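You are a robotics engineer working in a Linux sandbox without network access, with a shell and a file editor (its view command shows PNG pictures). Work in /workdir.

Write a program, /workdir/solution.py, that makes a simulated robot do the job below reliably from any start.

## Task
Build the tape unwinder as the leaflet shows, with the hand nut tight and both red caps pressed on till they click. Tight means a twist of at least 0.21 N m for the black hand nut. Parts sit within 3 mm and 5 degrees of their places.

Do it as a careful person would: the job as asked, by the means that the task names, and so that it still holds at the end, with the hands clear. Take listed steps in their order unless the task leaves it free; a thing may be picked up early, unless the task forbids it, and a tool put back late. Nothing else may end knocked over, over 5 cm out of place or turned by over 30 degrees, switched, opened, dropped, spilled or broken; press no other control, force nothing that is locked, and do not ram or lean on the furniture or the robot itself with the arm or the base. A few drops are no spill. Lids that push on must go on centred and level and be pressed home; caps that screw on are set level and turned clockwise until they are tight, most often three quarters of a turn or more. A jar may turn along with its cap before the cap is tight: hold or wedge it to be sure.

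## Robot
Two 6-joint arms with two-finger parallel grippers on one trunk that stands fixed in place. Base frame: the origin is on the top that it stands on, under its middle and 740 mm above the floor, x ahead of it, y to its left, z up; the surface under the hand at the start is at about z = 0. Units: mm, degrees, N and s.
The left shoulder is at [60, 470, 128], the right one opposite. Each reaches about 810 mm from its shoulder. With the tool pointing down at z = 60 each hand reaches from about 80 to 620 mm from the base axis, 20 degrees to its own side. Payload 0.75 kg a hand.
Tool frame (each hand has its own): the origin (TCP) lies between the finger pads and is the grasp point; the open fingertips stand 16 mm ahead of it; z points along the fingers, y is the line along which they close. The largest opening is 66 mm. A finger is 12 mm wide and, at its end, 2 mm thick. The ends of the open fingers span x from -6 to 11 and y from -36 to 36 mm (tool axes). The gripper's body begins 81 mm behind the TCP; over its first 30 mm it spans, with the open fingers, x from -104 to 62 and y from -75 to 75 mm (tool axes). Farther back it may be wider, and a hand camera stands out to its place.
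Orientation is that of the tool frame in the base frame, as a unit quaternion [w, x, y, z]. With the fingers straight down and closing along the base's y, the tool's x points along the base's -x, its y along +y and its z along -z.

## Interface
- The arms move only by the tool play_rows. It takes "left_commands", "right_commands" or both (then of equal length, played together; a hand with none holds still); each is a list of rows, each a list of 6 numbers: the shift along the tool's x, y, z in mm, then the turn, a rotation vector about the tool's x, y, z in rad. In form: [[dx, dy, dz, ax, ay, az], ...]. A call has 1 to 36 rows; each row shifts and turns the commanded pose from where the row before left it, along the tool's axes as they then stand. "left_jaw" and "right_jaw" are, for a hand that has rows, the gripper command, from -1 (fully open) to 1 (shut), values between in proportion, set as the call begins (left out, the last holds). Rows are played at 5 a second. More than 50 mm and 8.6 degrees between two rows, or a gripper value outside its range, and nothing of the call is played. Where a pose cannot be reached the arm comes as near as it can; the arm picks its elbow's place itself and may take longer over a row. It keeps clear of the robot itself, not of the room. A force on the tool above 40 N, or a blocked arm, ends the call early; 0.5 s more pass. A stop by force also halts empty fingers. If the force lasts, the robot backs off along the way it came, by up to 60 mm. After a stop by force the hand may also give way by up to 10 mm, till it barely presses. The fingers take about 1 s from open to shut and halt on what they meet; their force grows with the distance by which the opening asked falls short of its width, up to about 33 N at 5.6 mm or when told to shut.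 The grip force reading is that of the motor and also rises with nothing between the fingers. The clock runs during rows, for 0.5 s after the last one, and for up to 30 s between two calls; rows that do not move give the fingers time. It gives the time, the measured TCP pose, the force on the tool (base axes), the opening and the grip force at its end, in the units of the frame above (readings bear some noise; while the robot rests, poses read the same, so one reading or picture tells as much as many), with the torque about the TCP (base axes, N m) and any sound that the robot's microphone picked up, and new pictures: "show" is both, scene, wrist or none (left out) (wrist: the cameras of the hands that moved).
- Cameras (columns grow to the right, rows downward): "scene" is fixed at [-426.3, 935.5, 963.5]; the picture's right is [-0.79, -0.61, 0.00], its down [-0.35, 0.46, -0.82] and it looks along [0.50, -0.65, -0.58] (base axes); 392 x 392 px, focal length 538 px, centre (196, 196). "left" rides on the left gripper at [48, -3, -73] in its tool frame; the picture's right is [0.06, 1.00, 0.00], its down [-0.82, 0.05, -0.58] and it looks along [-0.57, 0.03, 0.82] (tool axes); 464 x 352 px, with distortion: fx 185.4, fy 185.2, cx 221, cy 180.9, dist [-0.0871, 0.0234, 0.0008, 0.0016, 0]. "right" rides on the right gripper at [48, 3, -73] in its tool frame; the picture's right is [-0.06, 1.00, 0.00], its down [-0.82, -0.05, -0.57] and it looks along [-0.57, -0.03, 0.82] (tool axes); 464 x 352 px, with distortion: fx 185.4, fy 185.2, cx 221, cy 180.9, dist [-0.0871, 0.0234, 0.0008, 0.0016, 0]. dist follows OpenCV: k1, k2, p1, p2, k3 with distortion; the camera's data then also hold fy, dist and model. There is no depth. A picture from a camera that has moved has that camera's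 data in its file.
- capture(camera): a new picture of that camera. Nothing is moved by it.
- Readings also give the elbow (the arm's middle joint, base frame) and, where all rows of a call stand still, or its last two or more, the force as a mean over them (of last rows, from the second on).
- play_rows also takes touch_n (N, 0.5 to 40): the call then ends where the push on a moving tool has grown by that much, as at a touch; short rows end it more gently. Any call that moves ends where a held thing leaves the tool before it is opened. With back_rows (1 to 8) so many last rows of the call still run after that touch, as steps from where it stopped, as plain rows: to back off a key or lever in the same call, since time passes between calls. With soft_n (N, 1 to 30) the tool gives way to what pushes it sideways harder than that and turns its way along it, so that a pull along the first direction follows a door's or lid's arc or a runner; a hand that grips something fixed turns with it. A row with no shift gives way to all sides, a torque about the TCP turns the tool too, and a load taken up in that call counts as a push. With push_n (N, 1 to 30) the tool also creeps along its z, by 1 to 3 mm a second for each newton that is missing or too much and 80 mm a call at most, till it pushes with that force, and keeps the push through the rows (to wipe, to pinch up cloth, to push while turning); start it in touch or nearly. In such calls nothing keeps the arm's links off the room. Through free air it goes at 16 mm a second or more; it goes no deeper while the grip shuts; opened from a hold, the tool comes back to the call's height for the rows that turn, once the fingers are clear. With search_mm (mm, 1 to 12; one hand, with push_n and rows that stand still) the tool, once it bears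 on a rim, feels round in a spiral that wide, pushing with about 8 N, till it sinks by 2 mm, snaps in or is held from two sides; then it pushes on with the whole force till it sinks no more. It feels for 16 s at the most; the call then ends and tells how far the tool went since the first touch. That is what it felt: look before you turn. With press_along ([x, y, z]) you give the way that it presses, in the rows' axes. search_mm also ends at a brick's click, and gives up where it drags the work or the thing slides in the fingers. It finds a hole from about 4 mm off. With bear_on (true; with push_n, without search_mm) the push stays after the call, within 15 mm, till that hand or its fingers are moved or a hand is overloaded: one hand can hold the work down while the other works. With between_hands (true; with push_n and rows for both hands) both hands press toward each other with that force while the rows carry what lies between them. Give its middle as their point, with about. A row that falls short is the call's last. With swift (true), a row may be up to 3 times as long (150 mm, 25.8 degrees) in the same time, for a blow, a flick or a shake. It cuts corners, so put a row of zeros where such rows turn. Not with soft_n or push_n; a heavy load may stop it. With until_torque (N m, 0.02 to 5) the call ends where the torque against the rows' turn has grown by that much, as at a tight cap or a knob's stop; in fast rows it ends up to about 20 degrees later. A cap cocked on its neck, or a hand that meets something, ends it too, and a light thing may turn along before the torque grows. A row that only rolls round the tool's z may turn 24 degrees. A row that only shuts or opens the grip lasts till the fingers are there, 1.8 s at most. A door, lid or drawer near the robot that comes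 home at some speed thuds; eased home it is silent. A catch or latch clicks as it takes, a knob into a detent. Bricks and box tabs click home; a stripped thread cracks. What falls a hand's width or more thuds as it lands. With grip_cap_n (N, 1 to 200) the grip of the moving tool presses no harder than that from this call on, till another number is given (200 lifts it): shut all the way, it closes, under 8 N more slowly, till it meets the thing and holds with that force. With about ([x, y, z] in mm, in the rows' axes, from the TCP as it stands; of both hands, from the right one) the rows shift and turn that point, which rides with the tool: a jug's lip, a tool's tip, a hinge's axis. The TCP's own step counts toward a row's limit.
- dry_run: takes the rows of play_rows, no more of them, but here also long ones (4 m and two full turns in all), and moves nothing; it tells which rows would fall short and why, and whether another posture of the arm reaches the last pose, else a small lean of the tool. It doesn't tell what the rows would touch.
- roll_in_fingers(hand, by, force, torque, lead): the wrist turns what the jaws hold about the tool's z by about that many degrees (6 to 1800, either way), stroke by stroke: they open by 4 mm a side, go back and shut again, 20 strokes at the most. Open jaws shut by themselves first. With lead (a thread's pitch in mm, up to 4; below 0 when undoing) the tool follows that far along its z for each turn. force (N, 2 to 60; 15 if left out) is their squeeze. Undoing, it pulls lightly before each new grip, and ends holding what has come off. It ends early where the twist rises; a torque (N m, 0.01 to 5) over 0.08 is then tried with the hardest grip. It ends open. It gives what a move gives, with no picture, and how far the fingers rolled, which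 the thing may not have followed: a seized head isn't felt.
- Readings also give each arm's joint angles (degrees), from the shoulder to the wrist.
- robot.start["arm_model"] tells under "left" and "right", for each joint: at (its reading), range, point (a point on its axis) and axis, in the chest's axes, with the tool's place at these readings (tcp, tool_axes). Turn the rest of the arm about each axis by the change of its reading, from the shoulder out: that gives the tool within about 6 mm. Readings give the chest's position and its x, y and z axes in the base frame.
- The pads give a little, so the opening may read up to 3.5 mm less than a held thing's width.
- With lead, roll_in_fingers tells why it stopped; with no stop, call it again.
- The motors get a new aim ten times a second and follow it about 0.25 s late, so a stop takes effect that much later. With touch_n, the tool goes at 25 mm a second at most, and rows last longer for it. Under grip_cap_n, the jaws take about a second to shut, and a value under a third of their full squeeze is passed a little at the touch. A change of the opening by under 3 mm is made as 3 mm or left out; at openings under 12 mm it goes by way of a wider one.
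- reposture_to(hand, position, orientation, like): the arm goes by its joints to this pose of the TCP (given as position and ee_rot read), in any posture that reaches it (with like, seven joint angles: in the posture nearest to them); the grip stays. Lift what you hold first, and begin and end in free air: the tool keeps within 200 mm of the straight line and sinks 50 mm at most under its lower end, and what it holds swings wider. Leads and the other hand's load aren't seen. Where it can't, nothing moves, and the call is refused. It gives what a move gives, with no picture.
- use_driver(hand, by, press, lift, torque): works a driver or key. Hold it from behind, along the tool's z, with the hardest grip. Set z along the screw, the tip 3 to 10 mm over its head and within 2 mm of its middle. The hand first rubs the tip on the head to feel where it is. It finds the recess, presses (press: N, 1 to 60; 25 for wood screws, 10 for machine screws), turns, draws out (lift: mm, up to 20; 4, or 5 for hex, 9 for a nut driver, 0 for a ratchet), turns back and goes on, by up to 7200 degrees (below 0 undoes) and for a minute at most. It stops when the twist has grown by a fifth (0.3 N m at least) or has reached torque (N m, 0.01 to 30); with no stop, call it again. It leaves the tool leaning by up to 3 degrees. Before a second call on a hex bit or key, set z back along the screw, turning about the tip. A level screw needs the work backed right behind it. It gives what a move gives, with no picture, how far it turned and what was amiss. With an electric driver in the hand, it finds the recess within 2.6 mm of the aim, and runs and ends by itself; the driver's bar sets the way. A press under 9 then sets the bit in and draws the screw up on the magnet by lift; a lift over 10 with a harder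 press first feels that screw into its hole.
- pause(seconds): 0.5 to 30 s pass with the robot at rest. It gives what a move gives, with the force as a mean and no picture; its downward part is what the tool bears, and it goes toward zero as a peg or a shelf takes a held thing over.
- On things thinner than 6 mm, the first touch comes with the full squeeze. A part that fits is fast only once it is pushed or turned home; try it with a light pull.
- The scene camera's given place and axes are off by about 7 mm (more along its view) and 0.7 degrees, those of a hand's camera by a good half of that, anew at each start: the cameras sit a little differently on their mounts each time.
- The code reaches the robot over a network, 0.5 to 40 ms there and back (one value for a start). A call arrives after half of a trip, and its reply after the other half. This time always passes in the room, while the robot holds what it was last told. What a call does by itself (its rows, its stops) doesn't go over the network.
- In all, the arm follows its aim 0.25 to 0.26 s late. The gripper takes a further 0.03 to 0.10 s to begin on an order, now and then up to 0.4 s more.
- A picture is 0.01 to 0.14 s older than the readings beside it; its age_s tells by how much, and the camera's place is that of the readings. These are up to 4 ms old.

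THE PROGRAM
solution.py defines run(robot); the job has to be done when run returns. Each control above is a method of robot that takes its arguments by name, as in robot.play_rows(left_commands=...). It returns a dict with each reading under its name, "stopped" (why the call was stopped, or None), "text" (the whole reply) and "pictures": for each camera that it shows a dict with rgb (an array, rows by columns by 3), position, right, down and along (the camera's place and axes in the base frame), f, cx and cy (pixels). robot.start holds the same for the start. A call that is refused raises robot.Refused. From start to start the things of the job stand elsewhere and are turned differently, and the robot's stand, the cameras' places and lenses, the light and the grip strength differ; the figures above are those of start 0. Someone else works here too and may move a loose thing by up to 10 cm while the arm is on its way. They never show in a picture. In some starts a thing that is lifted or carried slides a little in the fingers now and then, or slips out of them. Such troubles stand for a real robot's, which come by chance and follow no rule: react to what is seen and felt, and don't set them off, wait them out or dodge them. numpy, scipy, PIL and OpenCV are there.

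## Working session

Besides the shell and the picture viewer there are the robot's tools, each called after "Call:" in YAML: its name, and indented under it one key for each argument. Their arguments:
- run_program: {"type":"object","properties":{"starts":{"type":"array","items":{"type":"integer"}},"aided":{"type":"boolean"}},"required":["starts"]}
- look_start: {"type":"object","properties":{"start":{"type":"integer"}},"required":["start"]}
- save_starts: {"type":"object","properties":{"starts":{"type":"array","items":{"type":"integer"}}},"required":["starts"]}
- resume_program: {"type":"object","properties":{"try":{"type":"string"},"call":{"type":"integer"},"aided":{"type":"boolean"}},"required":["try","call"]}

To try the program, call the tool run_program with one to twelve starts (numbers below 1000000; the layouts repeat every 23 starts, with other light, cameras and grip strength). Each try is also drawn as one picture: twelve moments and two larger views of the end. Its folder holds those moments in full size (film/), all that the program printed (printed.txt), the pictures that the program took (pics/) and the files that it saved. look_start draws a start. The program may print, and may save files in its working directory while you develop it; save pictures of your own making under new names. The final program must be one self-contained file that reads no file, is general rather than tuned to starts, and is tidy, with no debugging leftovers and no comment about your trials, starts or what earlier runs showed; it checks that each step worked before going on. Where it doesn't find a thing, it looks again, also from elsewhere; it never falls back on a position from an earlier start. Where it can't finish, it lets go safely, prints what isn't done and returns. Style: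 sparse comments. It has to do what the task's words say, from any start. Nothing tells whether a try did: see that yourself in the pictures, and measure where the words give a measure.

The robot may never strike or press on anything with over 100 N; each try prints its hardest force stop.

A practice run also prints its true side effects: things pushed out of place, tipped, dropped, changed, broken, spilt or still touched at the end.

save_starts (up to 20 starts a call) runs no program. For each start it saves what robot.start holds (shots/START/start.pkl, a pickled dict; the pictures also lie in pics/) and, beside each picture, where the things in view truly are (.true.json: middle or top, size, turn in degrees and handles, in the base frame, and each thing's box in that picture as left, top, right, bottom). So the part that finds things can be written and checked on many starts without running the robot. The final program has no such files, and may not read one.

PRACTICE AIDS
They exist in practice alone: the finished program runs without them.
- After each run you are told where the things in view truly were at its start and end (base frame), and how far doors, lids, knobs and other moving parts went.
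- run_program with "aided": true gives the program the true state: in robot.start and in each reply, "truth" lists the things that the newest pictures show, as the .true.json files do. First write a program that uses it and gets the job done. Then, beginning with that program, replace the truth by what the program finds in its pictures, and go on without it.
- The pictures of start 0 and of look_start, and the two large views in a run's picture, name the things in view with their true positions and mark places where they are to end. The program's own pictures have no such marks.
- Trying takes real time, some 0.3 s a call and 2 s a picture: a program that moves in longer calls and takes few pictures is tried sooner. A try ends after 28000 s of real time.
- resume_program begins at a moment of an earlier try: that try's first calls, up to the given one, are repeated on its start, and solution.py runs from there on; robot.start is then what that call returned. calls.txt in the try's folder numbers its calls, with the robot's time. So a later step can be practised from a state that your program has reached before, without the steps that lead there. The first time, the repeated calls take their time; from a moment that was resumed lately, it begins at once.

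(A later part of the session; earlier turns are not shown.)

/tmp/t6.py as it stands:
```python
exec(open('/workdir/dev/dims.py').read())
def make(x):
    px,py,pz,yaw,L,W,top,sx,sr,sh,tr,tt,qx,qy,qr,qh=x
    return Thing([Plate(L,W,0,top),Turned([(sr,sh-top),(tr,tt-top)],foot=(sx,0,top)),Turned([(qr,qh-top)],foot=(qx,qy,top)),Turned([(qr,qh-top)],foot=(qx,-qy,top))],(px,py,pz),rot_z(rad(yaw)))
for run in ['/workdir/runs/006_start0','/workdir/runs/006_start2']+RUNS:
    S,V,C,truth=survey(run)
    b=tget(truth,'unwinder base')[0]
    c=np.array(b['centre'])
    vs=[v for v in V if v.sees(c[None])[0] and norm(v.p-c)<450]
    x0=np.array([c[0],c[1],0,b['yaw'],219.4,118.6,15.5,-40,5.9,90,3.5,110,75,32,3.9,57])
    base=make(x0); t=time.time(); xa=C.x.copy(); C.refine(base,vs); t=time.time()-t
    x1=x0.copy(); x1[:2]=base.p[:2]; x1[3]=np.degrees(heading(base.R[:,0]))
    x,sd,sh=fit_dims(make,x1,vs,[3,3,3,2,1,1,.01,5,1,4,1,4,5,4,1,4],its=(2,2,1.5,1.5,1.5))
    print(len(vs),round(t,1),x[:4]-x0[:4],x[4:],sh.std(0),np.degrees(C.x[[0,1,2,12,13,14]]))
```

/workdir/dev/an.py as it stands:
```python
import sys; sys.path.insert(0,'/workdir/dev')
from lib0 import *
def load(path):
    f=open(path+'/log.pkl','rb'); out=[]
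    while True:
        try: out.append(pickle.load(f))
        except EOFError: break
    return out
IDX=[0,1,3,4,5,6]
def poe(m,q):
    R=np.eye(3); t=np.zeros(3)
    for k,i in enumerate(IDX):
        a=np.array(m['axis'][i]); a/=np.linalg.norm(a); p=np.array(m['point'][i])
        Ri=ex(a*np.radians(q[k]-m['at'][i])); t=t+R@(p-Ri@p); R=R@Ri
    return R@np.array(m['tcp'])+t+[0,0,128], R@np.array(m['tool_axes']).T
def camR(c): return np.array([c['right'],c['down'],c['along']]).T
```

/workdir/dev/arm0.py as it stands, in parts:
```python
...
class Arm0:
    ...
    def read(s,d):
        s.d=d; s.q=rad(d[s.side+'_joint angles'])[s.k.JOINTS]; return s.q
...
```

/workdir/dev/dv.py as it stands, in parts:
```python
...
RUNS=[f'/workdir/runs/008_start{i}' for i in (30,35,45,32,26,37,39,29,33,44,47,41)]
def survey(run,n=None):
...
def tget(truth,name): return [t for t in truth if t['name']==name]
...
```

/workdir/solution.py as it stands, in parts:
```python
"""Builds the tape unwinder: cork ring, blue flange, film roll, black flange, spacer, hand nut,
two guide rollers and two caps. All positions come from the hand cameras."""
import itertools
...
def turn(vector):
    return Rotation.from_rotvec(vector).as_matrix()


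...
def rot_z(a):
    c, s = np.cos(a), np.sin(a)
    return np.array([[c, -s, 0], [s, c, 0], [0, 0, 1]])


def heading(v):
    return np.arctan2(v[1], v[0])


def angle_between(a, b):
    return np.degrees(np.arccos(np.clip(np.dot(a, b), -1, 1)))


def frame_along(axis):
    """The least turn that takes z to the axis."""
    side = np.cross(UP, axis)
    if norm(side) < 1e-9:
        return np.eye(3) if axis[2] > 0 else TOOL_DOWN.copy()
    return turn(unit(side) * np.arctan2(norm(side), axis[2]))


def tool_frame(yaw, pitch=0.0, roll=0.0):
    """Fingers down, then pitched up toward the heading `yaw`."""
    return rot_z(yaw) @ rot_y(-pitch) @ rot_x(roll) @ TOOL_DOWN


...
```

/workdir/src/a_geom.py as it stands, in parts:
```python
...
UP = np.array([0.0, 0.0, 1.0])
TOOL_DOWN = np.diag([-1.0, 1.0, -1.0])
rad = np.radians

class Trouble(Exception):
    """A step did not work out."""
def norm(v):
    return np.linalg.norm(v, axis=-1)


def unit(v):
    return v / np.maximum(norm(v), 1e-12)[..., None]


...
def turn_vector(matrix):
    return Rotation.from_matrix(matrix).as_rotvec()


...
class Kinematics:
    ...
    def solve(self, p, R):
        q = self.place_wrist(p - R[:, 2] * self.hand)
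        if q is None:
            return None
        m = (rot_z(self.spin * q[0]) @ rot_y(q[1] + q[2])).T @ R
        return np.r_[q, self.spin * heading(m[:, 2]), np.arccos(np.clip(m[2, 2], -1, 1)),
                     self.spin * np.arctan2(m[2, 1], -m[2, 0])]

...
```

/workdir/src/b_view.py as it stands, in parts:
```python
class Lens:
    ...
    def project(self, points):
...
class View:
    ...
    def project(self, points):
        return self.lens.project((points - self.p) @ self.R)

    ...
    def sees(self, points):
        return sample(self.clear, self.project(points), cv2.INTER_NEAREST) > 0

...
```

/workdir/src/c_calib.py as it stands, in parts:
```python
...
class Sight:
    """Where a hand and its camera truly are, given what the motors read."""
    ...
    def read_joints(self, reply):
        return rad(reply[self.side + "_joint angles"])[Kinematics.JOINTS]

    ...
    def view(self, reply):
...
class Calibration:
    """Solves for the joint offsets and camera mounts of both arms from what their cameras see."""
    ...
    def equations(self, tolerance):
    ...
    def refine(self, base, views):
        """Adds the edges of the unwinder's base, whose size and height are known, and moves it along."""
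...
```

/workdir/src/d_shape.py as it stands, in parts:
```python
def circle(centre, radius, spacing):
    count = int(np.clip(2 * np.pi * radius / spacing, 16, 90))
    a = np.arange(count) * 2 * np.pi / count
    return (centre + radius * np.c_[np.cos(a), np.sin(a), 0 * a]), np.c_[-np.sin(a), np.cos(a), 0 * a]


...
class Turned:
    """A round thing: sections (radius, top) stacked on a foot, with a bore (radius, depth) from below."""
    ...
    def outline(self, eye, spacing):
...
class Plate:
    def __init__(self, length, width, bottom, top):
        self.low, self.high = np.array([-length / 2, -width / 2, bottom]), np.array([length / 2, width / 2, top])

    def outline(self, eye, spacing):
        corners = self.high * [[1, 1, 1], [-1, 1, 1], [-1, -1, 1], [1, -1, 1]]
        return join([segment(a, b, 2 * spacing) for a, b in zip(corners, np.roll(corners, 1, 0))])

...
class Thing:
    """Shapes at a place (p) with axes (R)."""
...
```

```bash
cd /workdir && cat > /tmp/t7.py <<'E'
exec(open('/tmp/t6.py').read().split('for run in')[0])
for run in ['/workdir/runs/006_start2',RUNS[1]]:
    S,V,C,truth=survey(run)
    b=tget(truth,'unwinder base')[0]
    c=np.array(b['centre'])
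    vs=[v for v in V if v.sees(c[None])[0] and norm(v.p-c)<450]
    x0=np.array([c[0],c[1],0,b['yaw'],219.4,118.2,15.5,-40,5.8,90,3.5,110,75,32,3.8,57])
    base=make(x0); C.refine(base,vs)
    for v in vs:
        t=Thing(base.shapes,base.p,base.R)
        for r in (2,2,1.5,1.5):
            H,g=v.equations(*t.outline(v),t.p,r); t.p=t.p+np.linalg.solve(H[:3,:3]+np.eye(3)/4,g[:3]-(t.p-base.p)/4)
        d=unit(c-v.p); s=t.p-base.p
        print(v.sight.side,(v.p-c).round(),s,'along',round(s@d,2),'perp',s-d*(s@d),np.degrees(v.q).round())
E
python3 /tmp/t7.py
```

```text
left [-48. 295. 175.] [-0.09  1.12  0.5 ] along -1.21 perp [ 0.08  0.08 -0.12] [ 50. -15. 120.   0.  72. -10.]
left [-137.  108.  208.] [ 0.36 -0.65  0.32] along 0.19 perp [ 0.26 -0.57  0.47] [ 79.   1.  95. -13.  72.  55.]
left [ 99. 317. 210.] [0.75 2.2  1.22] along -2.62 perp [ 0.09  0.09 -0.18] [ 29.  -5. 102.  14.  71. -68.]
left [-133.   84.  246.] [-0.06 -0.81  0.34] along -0.08 perp [-0.03 -0.84  0.27] [71.  5. 86. 10. 81. 62.]
left [-144.   84.  188.] [-0.01 -0.35  0.66] along -0.39 perp [ 0.21 -0.47  0.37] [76.  4. 97. -0. 67. 65.]
left [ 79. 322. 203.] [-0.03  2.15  0.74] along -2.16 perp [-0.47  0.36 -0.39] [ 31. -10. 108.   2.  58. -29.]
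left [-30. 250. 192.] [-0.24  0.75  0.62] along -0.99 perp [-0.15 -0.03  0.02] [ 58.  -1. 105. -11.  86.  -6.]
left [124. 272. 172.] [0.7  1.91 1.05] along -2.28 perp [-0.12  0.11 -0.09] [ 38.   4.  99.   2.  66. -73.]
left [  9. 259. 157.] [ 0.28 -0.16 -0.1 ] along 0.18 perp [ 0.28 -0.01 -0.01] [ 40.  -8. 116.  13.  56. -10.]
left [ 75. 269. 193.] [0.56 1.14 0.63] along -1.39 perp [ 0.26  0.04 -0.16] [ 44.   8.  93.  -1.  93. -57.]
left [-77. 221. 221.] [-0.11  0.43  0.81] along -0.88 perp [ 0.1  -0.17  0.21] [ 60.  -9. 105.   0.  81.  16.]
left [153. 209. 252.] [ 0.8   0.08 -0.32] along -0.16 perp [ 0.73 -0.01 -0.44] [ 42.  20.  61.   3.  99. -73.]
left [ -9.  93. 200.] [ 0.01 -0.54 -0.81] along 0.97 perp [-0.03 -0.13  0.06] [61. 13. 81. -8. 77. 54.]
left [-161.   40.  161.] [-0.37 -0.55  0.06] along -0.2 perp [-0.23 -0.59 -0.09] [ 88.  18.  81. -28.  80.  66.]
left [-55. 236. 252.] [-0.33  0.36 -0.17] along -0.17 perp [-0.3   0.24 -0.29] [55. -6. 98.  7. 91. -6.]
left [-110.  101.  219.] [ 0.3  -0.45 -0.52] along 0.73 perp [-0.   -0.17  0.08] [72.  6. 87. -4. 82. 53.]
left [-81. 152. 234.] [-0.75 -1.17  0.25] along 0.2 perp [-0.8  -1.06  0.41] [61.  3. 92. 13. 86. 27.]
left [ 22. 330. 189.] [0.65 1.41 0.83] along -1.67 perp [ 0.55 -0.04  0.  ] [ 26. -15. 117.  18.  65. -23.]
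left [-38. 221. 207.] [ 0.22 -0.47 -0.11] along 0.44 perp [ 0.16 -0.15  0.19] [ 54.  -4. 103.  -6.  82.  32.]
left [100. 235. 175.] [0.78 1.8  0.95] along -2.15 perp [ 0.08  0.16 -0.27] [ 35.   8.  93.  26.  74. -59.]
right [  35. -362.  182.] [0.06 0.38 0.88] along -0.06 perp [0.06 0.43 0.85] [ 36. -14. 117.   0.  79. -63.]
right [  44. -172.  200.] [0.26 0.4  0.46] along -0.13 perp [0.24 0.48 0.36] [50.  7. 87. -5. 71. 14.]
right [-120.  -74.  225.] [0.21 0.45 0.18] along 0.06 perp [0.18 0.43 0.23] [ 75.  16.  71. -10. 102.  66.]
right [-41. -59. 212.] [ 0.19 -0.18 -0.74] along 0.69 perp [ 0.06 -0.37 -0.09] [ 69.  23.  62. -14.  92.  33.]
right [-162. -158.  192.] [-0.01  0.08 -0.28] along 0.22 perp [-0.13 -0.04 -0.14] [ 80.  -4. 102. -14.  87.  78.]
right [ -13. -114.  237.] [-0.4   0.76 -0.6 ] along 0.85 perp [-0.44  0.39  0.16] [62. 16. 69. -9. 92. 23.]
right [ -90. -304.  235.] [-0.65 -0.17  0.97] along -0.86 perp [-0.46  0.49  0.46] [ 65. -20. 112.  -8.  91.  -6.]
right [-124.  -63.  223.] [ 0.26  0.11 -0.1 ] along 0.24 perp [0.15 0.05 0.1 ] [ 79.  11.  78. -14.  78.  47.]
right [-111.  -23.  204.] [ 0.02 -0.09 -0.4 ] along 0.35 perp [-0.14 -0.13 -0.09] [ 77.  17.  72. -15.  78.  61.]
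right [ -60. -245.  243.] [0.14 0.22 0.53] along -0.19 perp [0.17 0.36 0.4 ] [ 63.  -6.  98.  -2.  95. -16.]
right [  59. -170.  207.] [-0.31  0.08  0.27] along -0.09 perp [-0.32  0.13  0.2 ] [ 52.  11.  80. -12.  78.  10.]
right [ 12. -53. 200.] [-0.07  0.53 -1.14] along 1.24 perp [0.   0.21 0.06] [57. 27. 59.  3. 94. 56.]
right [-111. -259.  187.] [-0.71 -0.9   1.36] along -1.67 perp [-0.16  0.38  0.44] [ 66. -20. 119.  -0.  69.   8.]
right [  6. -61. 184.] [ 0.21  0.14 -0.48] along 0.49 perp [ 0.23 -0.01 -0.01] [61. 22. 68. -7. 79. 39.]
right [-132.  -62.  183.] [ 0.5   0.33 -0.18] along 0.51 perp [0.21 0.2  0.22] [74. 14. 82. -1. 86. 70.]
right [ 142. -318.  232.] [-0.58 -0.29  1.37] along -0.78 perp [-0.85  0.3   0.94] [ 30.  -1.  92.   7.  77. -76.]
right [  27. -317.  183.] [-0.47 -0.7   0.84] along -0.99 perp [-0.55  0.15  0.35] [ 37.  -8. 110.  11.  80. -48.]
right [ 139. -171.  199.] [ 1.41 -1.87  1.9 ] along -3.0 perp [ 0.   -0.14 -0.12] [ 50.  22.  69.  -9.  88. -58.]
right [-103. -161.  178.] [ 0.12 -0.14  0.73] along -0.53 perp [0.33 0.19 0.36] [ 75.   4.  97. -12.  81.  21.]
right [  86. -178.  192.] [-0.02  0.35  0.3 ] along 0.02 perp [-0.02  0.34  0.32] [ 52.  22.  71.  -4.  98. -41.]
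right [ 142. -153.  220.] [ 1.02 -0.14  1.53] along -1.66 perp [0.24 0.7  0.33] [ 45.  23.  61.  11.  84. -48.]
left [ 32. 319. 200.] [0.18 1.31 0.85] along -1.57 perp [ 0.05 -0.02  0.02] [ 11. -19. 117.  16.  62. -39.]
left [-164.  142.  213.] [ 0.05 -0.28 -0.53] along 0.53 perp [-0.23 -0.03 -0.16] [ 77. -30. 124. -21.  59.  65.]
left [-128.   34.  177.] [ 0.22 -0.08 -0.19] along 0.29 perp [ 0.05 -0.04  0.05] [ 77.   8.  93. -19.  80.  39.]
left [186. 295. 185.] [0.93 1.14 0.78] along -1.65 perp [ 0.15 -0.1   0.  ] [ 12.  18.  77.  18.  86. -61.]
left [ 46.  50. 228.] [-0.01  0.2  -0.27] along 0.22 perp [ 0.03  0.24 -0.06] [ 52.  26.  58.  -1. 100. -10.]
right [-168. -286.  207.] [0.02 0.71 0.1 ] along 0.47 perp [-0.18  0.37  0.36] [ 86. -11. 108. -33.  89.  77.]
right [-101. -240.  181.] [ 0.6   2.3  -0.67] along 2.31 perp [-0.13  0.55  0.65] [ 63.  -1. 104.  12.  63.  14.]
right [-176. -247.  227.] [ 0.37  2.25 -0.82] along 2.14 perp [-0.62  0.86  0.46] [79.  4. 90.  2. 95. 14.]
right [  20. -146.  209.] [ 0.07  1.89 -2.03] along 2.73 perp [0.28 0.33 0.2 ] [60. 30. 53. -0. 86.  0.]
```

```bash
cd /workdir
python3 - <<'E'
exec(open('/workdir/dev/dv.py').read())
s=load(RUNS[0])[0][2]
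print(s['arm_model']['left']['range'],s['arm_model']['right']['range']); print([k for k in s]); print(s['left_position'],s['left_ee_rot'])
L=load(RUNS[0]); print(L[5][2]['text']); print({k:v for k,v in L[5][2].items() if k not in('pictures','text','truth')})
E
cat > src/e_arm.py <<'E'


class Arm:
    """One arm. `q` are its true joint angles; `aim` is what it is taken to have been told."""
    BREAK_AWAY = rad([0.7, 1.6, 1.6, 1.2, 1.2, 1.2])

    def __init__(self, robot, side):
        self.robot, self.side = robot, side
        self.sight = Sight(robot.start, side)
        self.kin = self.sight.kin
        self.note(robot.start)
        self.aim = self.q

    def note(self, reply):
        self.reply, self.width = reply, reply[self.side + "_grip_width"]
        joints = self.sight.read_joints(reply)
        axes = Rotation.from_quat(np.roll(reply[self.side + "_ee_rot"], -1)).as_matrix()
        finer = self.kin.solve(np.array(reply[self.side + "_position"]), axes)
        self.read = finer if finer is not None and np.abs(finer - joints).max() < rad(1) else joints

    @property
    def q(self):
        return self.read + self.sight.offsets

    @property
    def pose(self):
        return self.kin.pose(self.q)

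    def play(self, path, rest=2, opening=None, look=False, **options):
        """Plays one row for each set of joint angles, then rests; returns a view if asked to look."""
        poses = [self.kin.pose(q - self.sight.offsets) for q in [self.aim] + path]
        rows = [np.r_[(p1 - p0) @ R0, turn_vector(R0.T @ R1)].tolist() for (p0, R0), (p1, R1) in zip(poses, poses[1:])]
        rows += [[0.0] * 6] * rest
        if opening is not None:
            options[self.side + "_jaw"] = float(np.clip(1 - opening / 33, -1, 1))
        for at in range(0, len(rows), 36):
            show = "wrist" if look and at + 36 >= len(rows) else "none"
            self.note(self.robot.play_rows(**{self.side + "_commands": rows[at:at + 36]}, show=show, **options))
            if self.reply["stopped"]:
                break
        if self.reply["stopped"] or "push_n" in options:
            self.aim = self.q
        elif path:
            self.aim = path[-1]
        return self.look() if look else None

    def look(self):
        if self.side not in self.reply["pictures"]:
            self.note(self.robot.capture(camera=self.side))
        return self.sight.view(self.reply)

    def sweep(self, q0, q1, pace=35.0):
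        for count in itertools.count(1):
            path = self.kin.sweep(q0, q1, count)
            poses = [self.kin.pose(q) for q in [q0] + path]
            if all(norm(p1 - p0) < pace and norm(turn_vector(R0.T @ R1)) < rad(7.5)
                   for (p0, R0), (p1, R1) in zip(poses, poses[1:])):
                return path

    def line(self, q, shift, pace=4.0):
        p, R = self.kin.pose(q)
        count = int(np.ceil(norm(shift) / pace))
        path = [self.kin.solve(p + shift * (i + 1) / count, R) for i in range(count)]
        return list(itertools.takewhile(lambda step: step is not None, path))

    def shift(self, shift, pace=4.0, **options):
        return self.play(self.line(self.aim, shift, pace), **options)

    def raised(self, q, height):
        p, R = self.kin.pose(q)
        if p[2] >= height:
            return q
        inward = unit((self.kin.shoulder - p) * [1, 1, 0])
        for back in range(0, 200, 5):
            higher = self.kin.solve(np.r_[p[:2], height] + inward * back, R)
            if higher is not None and higher[2] - self.kin.crank > rad(20):
                return higher
        return q

    def travel(self, goal, height=TRAVEL_HEIGHT, **options):
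        """Goes up, across and down to the goal."""
        self.aim = self.q
        stops = [self.aim, self.raised(self.aim, height), self.raised(goal, height), goal]
        path = [q for a, b in zip(stops, stops[1:]) if b is not a for q in self.sweep(a, b)]
        return self.play(path, **options)

    def settle(self, p, R, tolerance, way=-UP, point=np.zeros(3), tries=12):
        """Comes in along `way` until a point of the tool rests on its line; joint friction needs a run-up."""
        goal = self.kin.solve(p, R)
        back = self.kin.solve(p - 10 * way, R)
        if goal is None or back is None:
            raise Trouble("a place is out of reach")
        run_up = np.where(back >= goal, 1, -1) * np.maximum(np.abs(back - goal), self.BREAK_AWAY)
        run_up[1] -= max(0, 8 - self.kin.pose(goal + run_up)[0][2] + p[2]) / norm((p - self.kin.shoulder)[:2])
        for attempt in range(tries):
            self.aim = self.q
            end = self.aim + (goal - self.aim) * (1 if attempt < 2 else 0.6)
            self.play(self.sweep(self.aim, end + run_up) + [end + run_up * t for t in (1, 1, 0.8, 0.6, 0.4, 0.2, 0)])
            now, axes = self.pose
            miss = now + axes @ point - p - R @ point
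            if (norm(np.cross(miss, way)) < tolerance * (1 + 0.06 * attempt) and abs(miss @ way) < 2.5
                    and norm(turn_vector(axes @ R.T)) < rad(1.2)):
                return
E
sed -i 's/^rad = np.radians/TRAVEL_HEIGHT = 175.0\nrad = np.radians/' src/a_geom.py
```

```text
[[-175.0, 175.0], [-104.0, 70.0], [0.0, 0.0], [2.0, 178.0], [-175.0, 175.0], [-105.0, 126.0], [-175.0, 175.0]] [[-175.0, 175.0], [-104.0, 70.0], [0.0, 0.0], [2.0, 178.0], [-175.0, 175.0], [-105.0, 126.0], [-175.0, 175.0]]
['stopped', 'text', 'time', 'left_position', 'left_ee_rot', 'left_wrist_force', 'left_moment', 'left_grip_width', 'left_grip_force', 'left_joint angles', 'left_elbow', 'right_position', 'right_ee_rot', 'right_wrist_force', 'right_moment', 'right_grip_width', 'right_grip_force', 'right_joint angles', 'right_elbow', 'chest position', 'chest axes', 'truth', 'pictures', 'arm_model']
[344.5, 75.2, 258.4] [-0.005, 0.003, 1.0, 0.007]
time: 11.8
left_position: [208.8, 101.2, 170.8]
left_ee_rot: [0.133, 0.352, 0.922, 0.089]
left_wrist_force: [-2.5, 8.5, -3.9]
left_mean force: [-1.37, 8.37, -3.61]
left_moment: [-0.25, -0.09, -0.11]
left_grip_width: 66.0
left_grip_force: 0.2
left_joint angles: [77.1, 7.6, 0.0, 93.5, -18.7, 79.6, 38.8]
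left_elbow: [81.8, 373.8, 417.9]
right_position: [320.1, -470.1, 257.8]
right_ee_rot: [-0.004, 0.004, 1.0, 0.005]
right_wrist_force: [5.2, -0.2, 1.6]
right_mean force: [5.45, 0.0, 1.8]
right_moment: [-0.04, -0.04, -0.04]
right_grip_width: 66.0
right_grip_force: 0.0
right_joint angles: [-0.4, -18.2, 0.0, 103.3, 0.6, 95.5, 0.0]
right_elbow: [23.0, -470.1, 432.1]
left joints allow a turn about the tool's z of: [210.0, -130.0]
chest position: [-0.0, 0.0, 128.1]
chest axes: [[1.0, 0.0, 0.0], [0.0, 1.0, 0.0], [0.0, 0.0, 1.0]]
{'stopped': None, 'time': 11.8, 'left_position': [208.8, 101.2, 170.8], 'left_ee_rot': [0.133, 0.352, 0.922, 0.089], 'left_wrist_force': [-2.5, 8.5, -3.9], 'left_mean force': [-1.37, 8.37, -3.61], 'left_moment': [-0.25, -0.09, -0.11], 'left_grip_width': 66.0, 'left_grip_force': 0.2, 'left_joint angles': [77.1, 7.6, 0.0, 93.5, -18.7, 79.6, 38.8], 'left_elbow': [81.8, 373.8, 417.9], 'right_position': [320.1, -470.1, 257.8], 'right_ee_rot': [-0.004, 0.004, 1.0, 0.005], 'right_wrist_force': [5.2, -0.2, 1.6], 'right_mean force': [5.45, 0.0, 1.8], 'right_moment': [-0.04, -0.04, -0.04], 'right_grip_width': 66.0, 'right_grip_force': 0.0, 'right_joint angles': [-0.4, -18.2, 0.0, 103.3, 0.6, 95.5, 0.0], 'right_elbow': [23.0, -470.1, 432.1], "left joints allow a turn about the tool's z of": [210.0, -130.0], 'chest position': [-0.0, 0.0, 128.1], 'chest axes': [[1.0, 0.0, 0.0], [0.0, 1.0, 0.0], [0.0, 0.0, 1.0]]}
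```

```bash
cd /workdir && cat >> src/d_shape.py <<'E'

    def fit(self, views, spread, others=(), reaches=(4, 3, 2, 2, 1.5, 1.5)):
        """Moves onto its edges in the views; `spread` is how far it may be off, in shift and turn."""
        moved, stiffness = np.zeros(6), np.diag(np.asarray(spread, float) ** -2)
        for reach in reaches:
            pivot = self.middle
            terms = [view.equations(*self.outline(view, others), pivot, reach) for view in views]
            step = np.linalg.solve(stiffness + sum(H for H, _ in terms), sum(g for _, g in terms) - stiffness @ moved)
            moved += step
            self.p, self.R = pivot + step[:3] + turn(step[3:]) @ (self.p - pivot), turn(step[3:]) @ self.R
        return self

    @property
    def axis(self):
        return self.R[:, 2]

    @property
    def middle(self):
        return self.p + self.axis * self.shapes[0].height / 2
E
python3 - <<'E'
s=open('/workdir/src/d_shape.py').read()
s=s.replace("np.array([length / 2, width / 2, top])\n","np.array([length / 2, width / 2, top])\n        self.height = top\n")
open('/workdir/src/d_shape.py','w').write(s)
E
cat > dev/common.py <<'E'
import pickle
PLATE_TOP=15.5
BASE=[Plate(219.4,118.4,0,PLATE_TOP),Turned([(5.9,90-PLATE_TOP),(3.6,110-PLATE_TOP)],foot=(-40,0,PLATE_TOP)),Turned([(3.9,57-PLATE_TOP)],foot=(75,32,PLATE_TOP)),Turned([(3.9,57-PLATE_TOP)],foot=(75,-32,PLATE_TOP))]
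SH={'cork brake ring':Turned([(23,12)],6.4),'blue flange':Turned([(58,3),(37.5,8.5),(12,27)],6.4),'film roll':Turned([(55,30)],38),
'black flange':Turned([(37,6),(58,9),(15,25)],6.4),'spacer collar':Turned([(12,12)],6.4),'black hand nut':Turned([(14.5,18)],4),
'guide roller':Turned([(13,2),(10.5,30),(13,32)],4.4),'post cap':Turned([(9,13),(7,16)],4,blind=True)}
SURVEY=[(330,20,210,25,25,0),(440,45,190,-45,20,12),(300,65,230,-50,30,-15),(400,68,170,-25,10,15),(450,20,180,50,15,-10),(230,35,170,0,15,10),
 (200,-15,200,0,-8,0),(210,40,200,0,-10,0),(210,92,200,-10,-8,0),(350,80,200,-15,-10,0),(350,45,200,15,-10,0),(340,0,200,-10,-10,0),
 (470,-5,200,0,-5,0),(460,28,200,-15,-5,0),(470,52,200,10,-5,0),(540,60,200,0,12,0)]
def survey_q(k,e):
    r,az,z,yaw,pitch,roll=e; a=k.spin*rad(az)
    return k.solve(np.array([k.shoulder[0]+r*np.cos(a),k.shoulder[1]+r*np.sin(a),z]),tool_frame(a+k.spin*rad(yaw),rad(pitch),rad(roll)))
PARK=(260,0,260,0,0,0)
E
cat > dev/e7.py <<'E'
np.set_printoptions(precision=2,suppress=True,linewidth=200)
LOG=open('log.txt','w')
def say(*a): print(*a,file=LOG,flush=True)
NP=[0]
def snap(v,things,name):
    im=cv2.resize(v.rgb,None,fx=3,fy=3,interpolation=cv2.INTER_CUBIC)
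    for t in things:
        for u in v.project(t.outline(v,things)[0]): cv2.circle(im,tuple(((u*3+1)*16).astype(int)),16,(255,0,255),-1,cv2.LINE_AA,4)
    cv2.imwrite(f'v{NP[0]:02d}_{name}.jpg',im[::-1,::-1,::-1]); NP[0]+=1
def run(robot):
    robot=Logged(robot)
    arms=[Arm(robot,s) for s in ('left','right')]; truth={}
    def eat(d):
        for t in d.get('truth',[]): truth[(t['name'],tuple(np.round(np.array(t['centre'])/10)))]=t
    arms[1].travel(survey_q(arms[1].kin,PARK)); reps=[]
    for A in arms:
        for e in SURVEY:
            A.play(A.sweep(A.aim,survey_q(A.kin,e)),look=True); reps.append(A.reply); eat(A.reply)
        A.travel(survey_q(A.kin,PARK))
    C=Calibration([A.sight for A in arms],reps); T=list(truth.values())
    b=[t for t in T if t['name']=='unwinder base'][0]
    base=Thing(BASE,[*b['centre'][:2],0],rot_z(rad(b['yaw'])))
    C.refine(base,[v for v in C.views if v.sees(base.p[None])[0] and norm(v.p-base.p)<450])
    say('base',base.p,b)
    steps=[('cork brake ring',23,2.5,1,15.5),('blue flange',12,12,1,27.5),('film roll',8.5,16,1,30.5),('black flange',15,12,1,54.5),('spacer collar',12,2.5,1,79.5),('black hand nut',14.5,4,1,91.5),
      ('guide roller',13,18,2,15.5),('guide roller',13,18,3,15.5),('post cap',9,5,2,48),('post cap',9,5,3,48)]
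    placed=[base]
    for name,gr,tip,pin,seat in steps:
        t=[t for t in T if t['name']==name][0]; T.remove(t); sh=SH[name]; c=np.array(t['centre'])
        target=base.p+base.R@BASE[pin].foot*[1,1,0]; top=BASE[pin].height+PLATE_TOP
        A=min(arms,key=lambda A:max(norm((c-A.kin.shoulder)[:2]),norm((target-A.kin.shoulder)[:2])))
        for B in arms:
            if B is not A: B.travel(survey_q(B.kin,PARK))
        part=Thing([sh],c-UP*sh.height/2,np.eye(3))
        yaw=heading(c-A.kin.shoulder); vs=[]
        for dy,pt in((-40,25),(40,25),(0,0)):
            R=tool_frame(yaw+rad(dy),rad(pt)); q=A.kin.solve(c-R[:,2]*(70+sh.radius*.6)+R[:,0]*-15,R)
            if q is not None: vs.append(A.travel(q,height=120 if vs else 175,opening=66,look=True))
        part.fit(vs,[5,5,3,.2,.2,.001],reaches=(10,8,6,4,3,2,2,1.5,1.5)); snap(vs[-1],[part],'see')
        say(name,A.side,t['centre'],t['tilt'],part.middle,angle_between(part.axis,UP))
        off=46.5 if name=='film roll' else 0
        R=frame_along(part.axis)@tool_frame(yaw); grip=part.p+part.axis*(tip+17)+R[:,1]*off-R[:,0]*3
        op=min(66,2*gr+16)
        A.travel(A.kin.solve(grip+part.axis*35,R),height=60,opening=op)
        A.settle(grip+part.axis*20,R,1.0,-part.axis)
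        A.shift(grip-A.pose[0]); say('  at grip, miss',(A.pose[0]-grip)@R)
        A.play([],rest=8,opening=0); say('  width',A.width,A.reply[A.side+'_grip_force'],(A.pose[0]-grip)@R)
        p,R=A.pose; hp,hR=(part.p-p)@R,R.T@part.R
        v=A.shift(UP*50,pace=8,look=True); p,R=A.pose
        part.p,part.R=p+R@hp,R@hR
        part.fit([v],[2,2,2,.1,.1,.001],reaches=(8,6,4,3,2,2)); snap(v,[part],'held')
        p,R=v.tool; say('  in hand',hp,hR[:,2],'->',(part.p-p)@R,R.T@part.axis,A.width); hp,hR=(part.p-p)@R,R.T@part.R
        yaw=heading(target-A.kin.shoulder); R=tool_frame(yaw); R=frame_along(R@hR[:,2]).T@R
        hover=target+UP*(top+5)-R@hp
        q=A.kin.solve(hover+UP*15,R)
        if q is None: say('  out of reach'); return
        A.travel(q); n=robot.n
        A.settle(hover,R,0.4,point=hp); v=A.look(); p,R_=v.tool
        part.p,part.R=p+R_@hp,R_@hR; say('  hover after',robot.n-n,part.p-target,part.axis)
        part.fit([v],[1,1,1,.03,.03,.001],reaches=(4,3,2,2)); snap(v,[part]+placed,'hover'); say('  refit',part.p-target,part.axis)
        def rep(tag):
            p,R=A.pose; say('  ',tag,p+R@hp-target,'aim',(A.kin.pose(A.aim)[0]+R@hp-target),np.array(A.reply[A.side+'_wrist_force']),A.reply['stopped'],A.width,[l for l in A.reply['text'].split('\n') if not l.startswith(('left_','right_','chest','time','left j','right j'))])
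        for k in range(40):
            p,R=A.pose; z=(p+R@hp)[2]; za=(A.kin.pose(A.aim)[0]+R@hp)[2]
            if za<seat-3 or z-za>8: break
            A.shift(-UP*min(8,za-seat+3.01),pace=2); rep('down')
        v=A.look(); p,R=v.tool; part.p,part.R=p+R@hp,R@hR; snap(v,[part]+placed,'down')
        if 'nut' in name:
            for k in range(2):
                A.note(robot.roll_in_fingers(hand=A.side,by=1800,force=20,torque=0.3,lead=1.25)); A.aim=A.q; rep('roll')
        if 'cap' in name:
            A.play([],rest=10,push_n=25); rep('push')
        A.play([],rest=4,opening=min(66,2*gr+8)); rep('open')
        v=A.shift(UP*(top+25-A.pose[0][2]),pace=8,look=True)
        part.p,part.R=target+UP*seat,np.eye(3); placed.append(part); snap(v,placed,'after'); say('  truth',[t for t in A.reply['truth'] if t['name']==name])
    for B in arms: B.travel(survey_q(B.kin,PARK))
E
cat > dev/log0.py <<'E'
class Logged:
    def __init__(s,r):
        s.r=r; s.n=0; s.start=r.start; s.Refused=r.Refused; s.f=open('log.pkl','wb'); s.put('start',{},r.start)
    def put(s,n,k,d):
        pickle.dump((n,k,d),s.f); s.f.flush()
    def __getattr__(s,n):
        f=getattr(s.r,n)
        def g(**k):
            d=f(**k); s.n+=1; s.put(n,k,d); return d
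        return g
E
cat src/*.py dev/common.py dev/log0.py dev/e7.py > solution.py; python3 -c "
import ast;ast.parse(open('/workdir/solution.py').read())"; df -h /workdir | tail -1; du -sh runs
```

```text
/dev/vda        252G  2.1G   80G   3% /
636M	runs
```

Call:
run_program:
  starts: [0]
  aided: true

```text
start 0: the program crashed; ended at 131 s after 51 calls; force stops 0; side effects: w brake is still touched; picture: runs/010_start0/film.png
truly, at the start (base frame, mm): unwinder base middle [303.0, -33.0, 55.0], turned -91.0 degrees; cork brake ring middle [381.0, 412.0, 6.0], turned 128.0 degrees; blue flange middle [236.0, 400.0, 20.0], turned -143.0 degrees; film roll middle [411.0, 318.0, 23.0], turned -89.0 degrees; black flange middle [451.0, -424.0, 21.0], turned -16.0 degrees; spacer collar middle [410.0, -139.0, 6.0], turned 92.0 degrees; guide roller middle [212.0, -189.0, 16.0], turned -40.0 degrees; guide roller middle [284.0, -219.0, 20.0], turned 3.0 degrees; black hand nut middle [272.0, -307.0, 17.0], turned -179.0 degrees; post cap middle [220.0, -464.0, 16.0], turned -3.0 degrees; post cap middle [276.0, -451.0, 16.0], turned -77.0 degrees; roller kit board middle [329.0, -367.0, 4.0], turned -77.0 degrees; flange kit board middle [349.0, 247.0, 4.0], turned -89.0 degrees; anti-static t-shirt middle [602.0, 372.0, 44.0], its own corners (two of the hem, then the upper outer ends) [[508.0, 364.0, 4.0], [613.0, 392.0, 2.0], [521.0, 243.0, 12.0], [532.0, 432.0, 1.0]], the middle of its top edge [712.0, 340.0, 5.0], 12% lying open
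truly, at the end (base frame, mm): unwinder base middle [303.0, -33.0, 55.0], turned -91.0 degrees; cork brake ring middle [304.0, 8.0, 123.0], turned 80.0 degrees; blue flange middle [236.0, 400.0, 20.0], turned -143.0 degrees; film roll middle [411.0, 318.0, 23.0], turned -89.0 degrees; black flange middle [451.0, -424.0, 21.0], turned -16.0 degrees; spacer collar middle [410.0, -139.0, 6.0], turned 92.0 degrees; guide roller middle [212.0, -189.0, 16.0], turned -40.0 degrees; guide roller middle [284.0, -219.0, 20.0], turned 3.0 degrees; black hand nut middle [272.0, -307.0, 17.0], turned -179.0 degrees; post cap middle [220.0, -464.0, 16.0], turned -3.0 degrees; post cap middle [276.0, -451.0, 16.0], turned -77.0 degrees; roller kit board middle [329.0, -367.0, 4.0], turned -77.0 degrees; flange kit board middle [349.0, 247.0, 4.0], turned -89.0 degrees; leaflet middle [605.0, -94.0, 133.0], turned -90.0 degrees
Traceback (most recent call last):
  File "solution.py", line 739, in run
    A.settle(hover,R,0.4,point=hp); v=A.look(); p,R_=v.tool
                                      ~~~~~~^^
  File "solution.py", line 604, in look
    self.note(self.robot.capture(camera=self.side))
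    ~~~~~~~~~^^^^^^^^^^^^^^^^^^^^^^^^^^^^^^^^^^^^^^
  File "solution.py", line 570, in note
    self.reply, self.width = reply, reply[self.side + "_grip_width"]
                                    ~~~~~^^^^^^^^^^^^^^^^^^^^^^^^^^^
KeyError: 'left_grip_width'
```

```bash
cd /workdir && python3 - <<'E'
s=open('src/e_arm.py').read()
s=s.replace('''        return self.look() if look else None

    def look(self):
        if self.side not in self.reply["pictures"]:
            self.note(self.robot.capture(camera=self.side))
        return self.sight.view(self.reply)
''','''        if look:
            return self.sight.view(self.reply) if self.side in self.reply["pictures"] else self.look()

    def look(self):
        return self.play([], rest=1, look=True)
''')
open('src/e_arm.py','w').write(s)
E
cat runs/010_start0/log.txt; cat src/*.py dev/common.py dev/log0.py dev/e7.py > solution.py
```

```text
base [300.73 -33.19   0.  ] {'name': 'unwinder base', 'centre': [303.0, -33.0, 55.0], 'size': [220.0, 120.0, 110.0], 'yaw': -91.0, 'tilt': 0, 'foot_top_z': [0.0, 110.0]}
cork brake ring left [381.0, 412.0, 6.0] 0 [378.55 412.17   4.37] 0.559643430390593
  at grip, miss [ 0.17  3.57 -6.04]
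  width 44.6 32.6 [-0.03 -2.5  -6.13]
  in hand [ 3.29  2.41 25.61] [-0.01  0.   -1.  ] -> [ 3.55  0.42 25.89] [ 0.    0.01 -1.  ] 44.6
```

Call:
run_program:
  starts: [0]
  aided: true

```text
start 0: the program ran to its end; ended at 658 s after 288 calls; force stops 0; side effects: none; picture: runs/011_start0/film.png
truly, at the start (base frame, mm): unwinder base middle [303.0, -33.0, 55.0], turned -91.0 degrees; cork brake ring middle [381.0, 412.0, 6.0], turned 128.0 degrees; blue flange middle [236.0, 400.0, 20.0], turned -143.0 degrees; film roll middle [411.0, 318.0, 23.0], turned -89.0 degrees; black flange middle [451.0, -424.0, 21.0], turned -16.0 degrees; spacer collar middle [410.0, -139.0, 6.0], turned 92.0 degrees; guide roller middle [212.0, -189.0, 16.0], turned -40.0 degrees; guide roller middle [284.0, -219.0, 20.0], turned 3.0 degrees; black hand nut middle [272.0, -307.0, 17.0], turned -179.0 degrees; post cap middle [220.0, -464.0, 16.0], turned -3.0 degrees; post cap middle [276.0, -451.0, 16.0], turned -77.0 degrees; roller kit board middle [329.0, -367.0, 4.0], turned -77.0 degrees; flange kit board middle [349.0, 247.0, 4.0], turned -89.0 degrees; anti-static t-shirt middle [602.0, 372.0, 44.0], its own corners (two of the hem, then the upper outer ends) [[508.0, 364.0, 4.0], [613.0, 392.0, 2.0], [521.0, 243.0, 12.0], [532.0, 432.0, 1.0]], the middle of its top edge [712.0, 340.0, 5.0], 12% lying open
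truly, at the end (base frame, mm): unwinder base middle [304.0, -33.0, 55.0], turned -91.0 degrees; blue flange middle [304.0, 8.0, 42.0], turned -178.0 degrees; film roll middle [303.0, 8.0, 47.0], turned -125.0 degrees; black flange middle [304.0, 7.0, 70.0], turned 40.0 degrees; spacer collar middle [304.0, 7.0, 88.0], turned 111.0 degrees; guide roller middle [334.0, -108.0, 32.0], turned -47.0 degrees; guide roller middle [270.0, -107.0, 32.0], turned 14.0 degrees; black hand nut middle [254.0, -373.0, 17.0], turned -179.0 degrees; post cap middle [334.0, -108.0, 56.0], turned 40.0 degrees; post cap middle [270.0, -107.0, 57.0], turned -17.0 degrees; roller kit board middle [329.0, -367.0, 4.0], turned -77.0 degrees; flange kit board middle [349.0, 247.0, 4.0], turned -89.0 degrees; anti-static t-shirt middle [602.0, 372.0, 44.0], its own corners (two of the hem, then the upper outer ends) [[508.0, 364.0, 4.0], [613.0, 392.0, 2.0], [521.0, 243.0, 12.0], [532.0, 432.0, 1.0]], the middle of its top edge [712.0, 340.0, 5.0], 12% lying open
```

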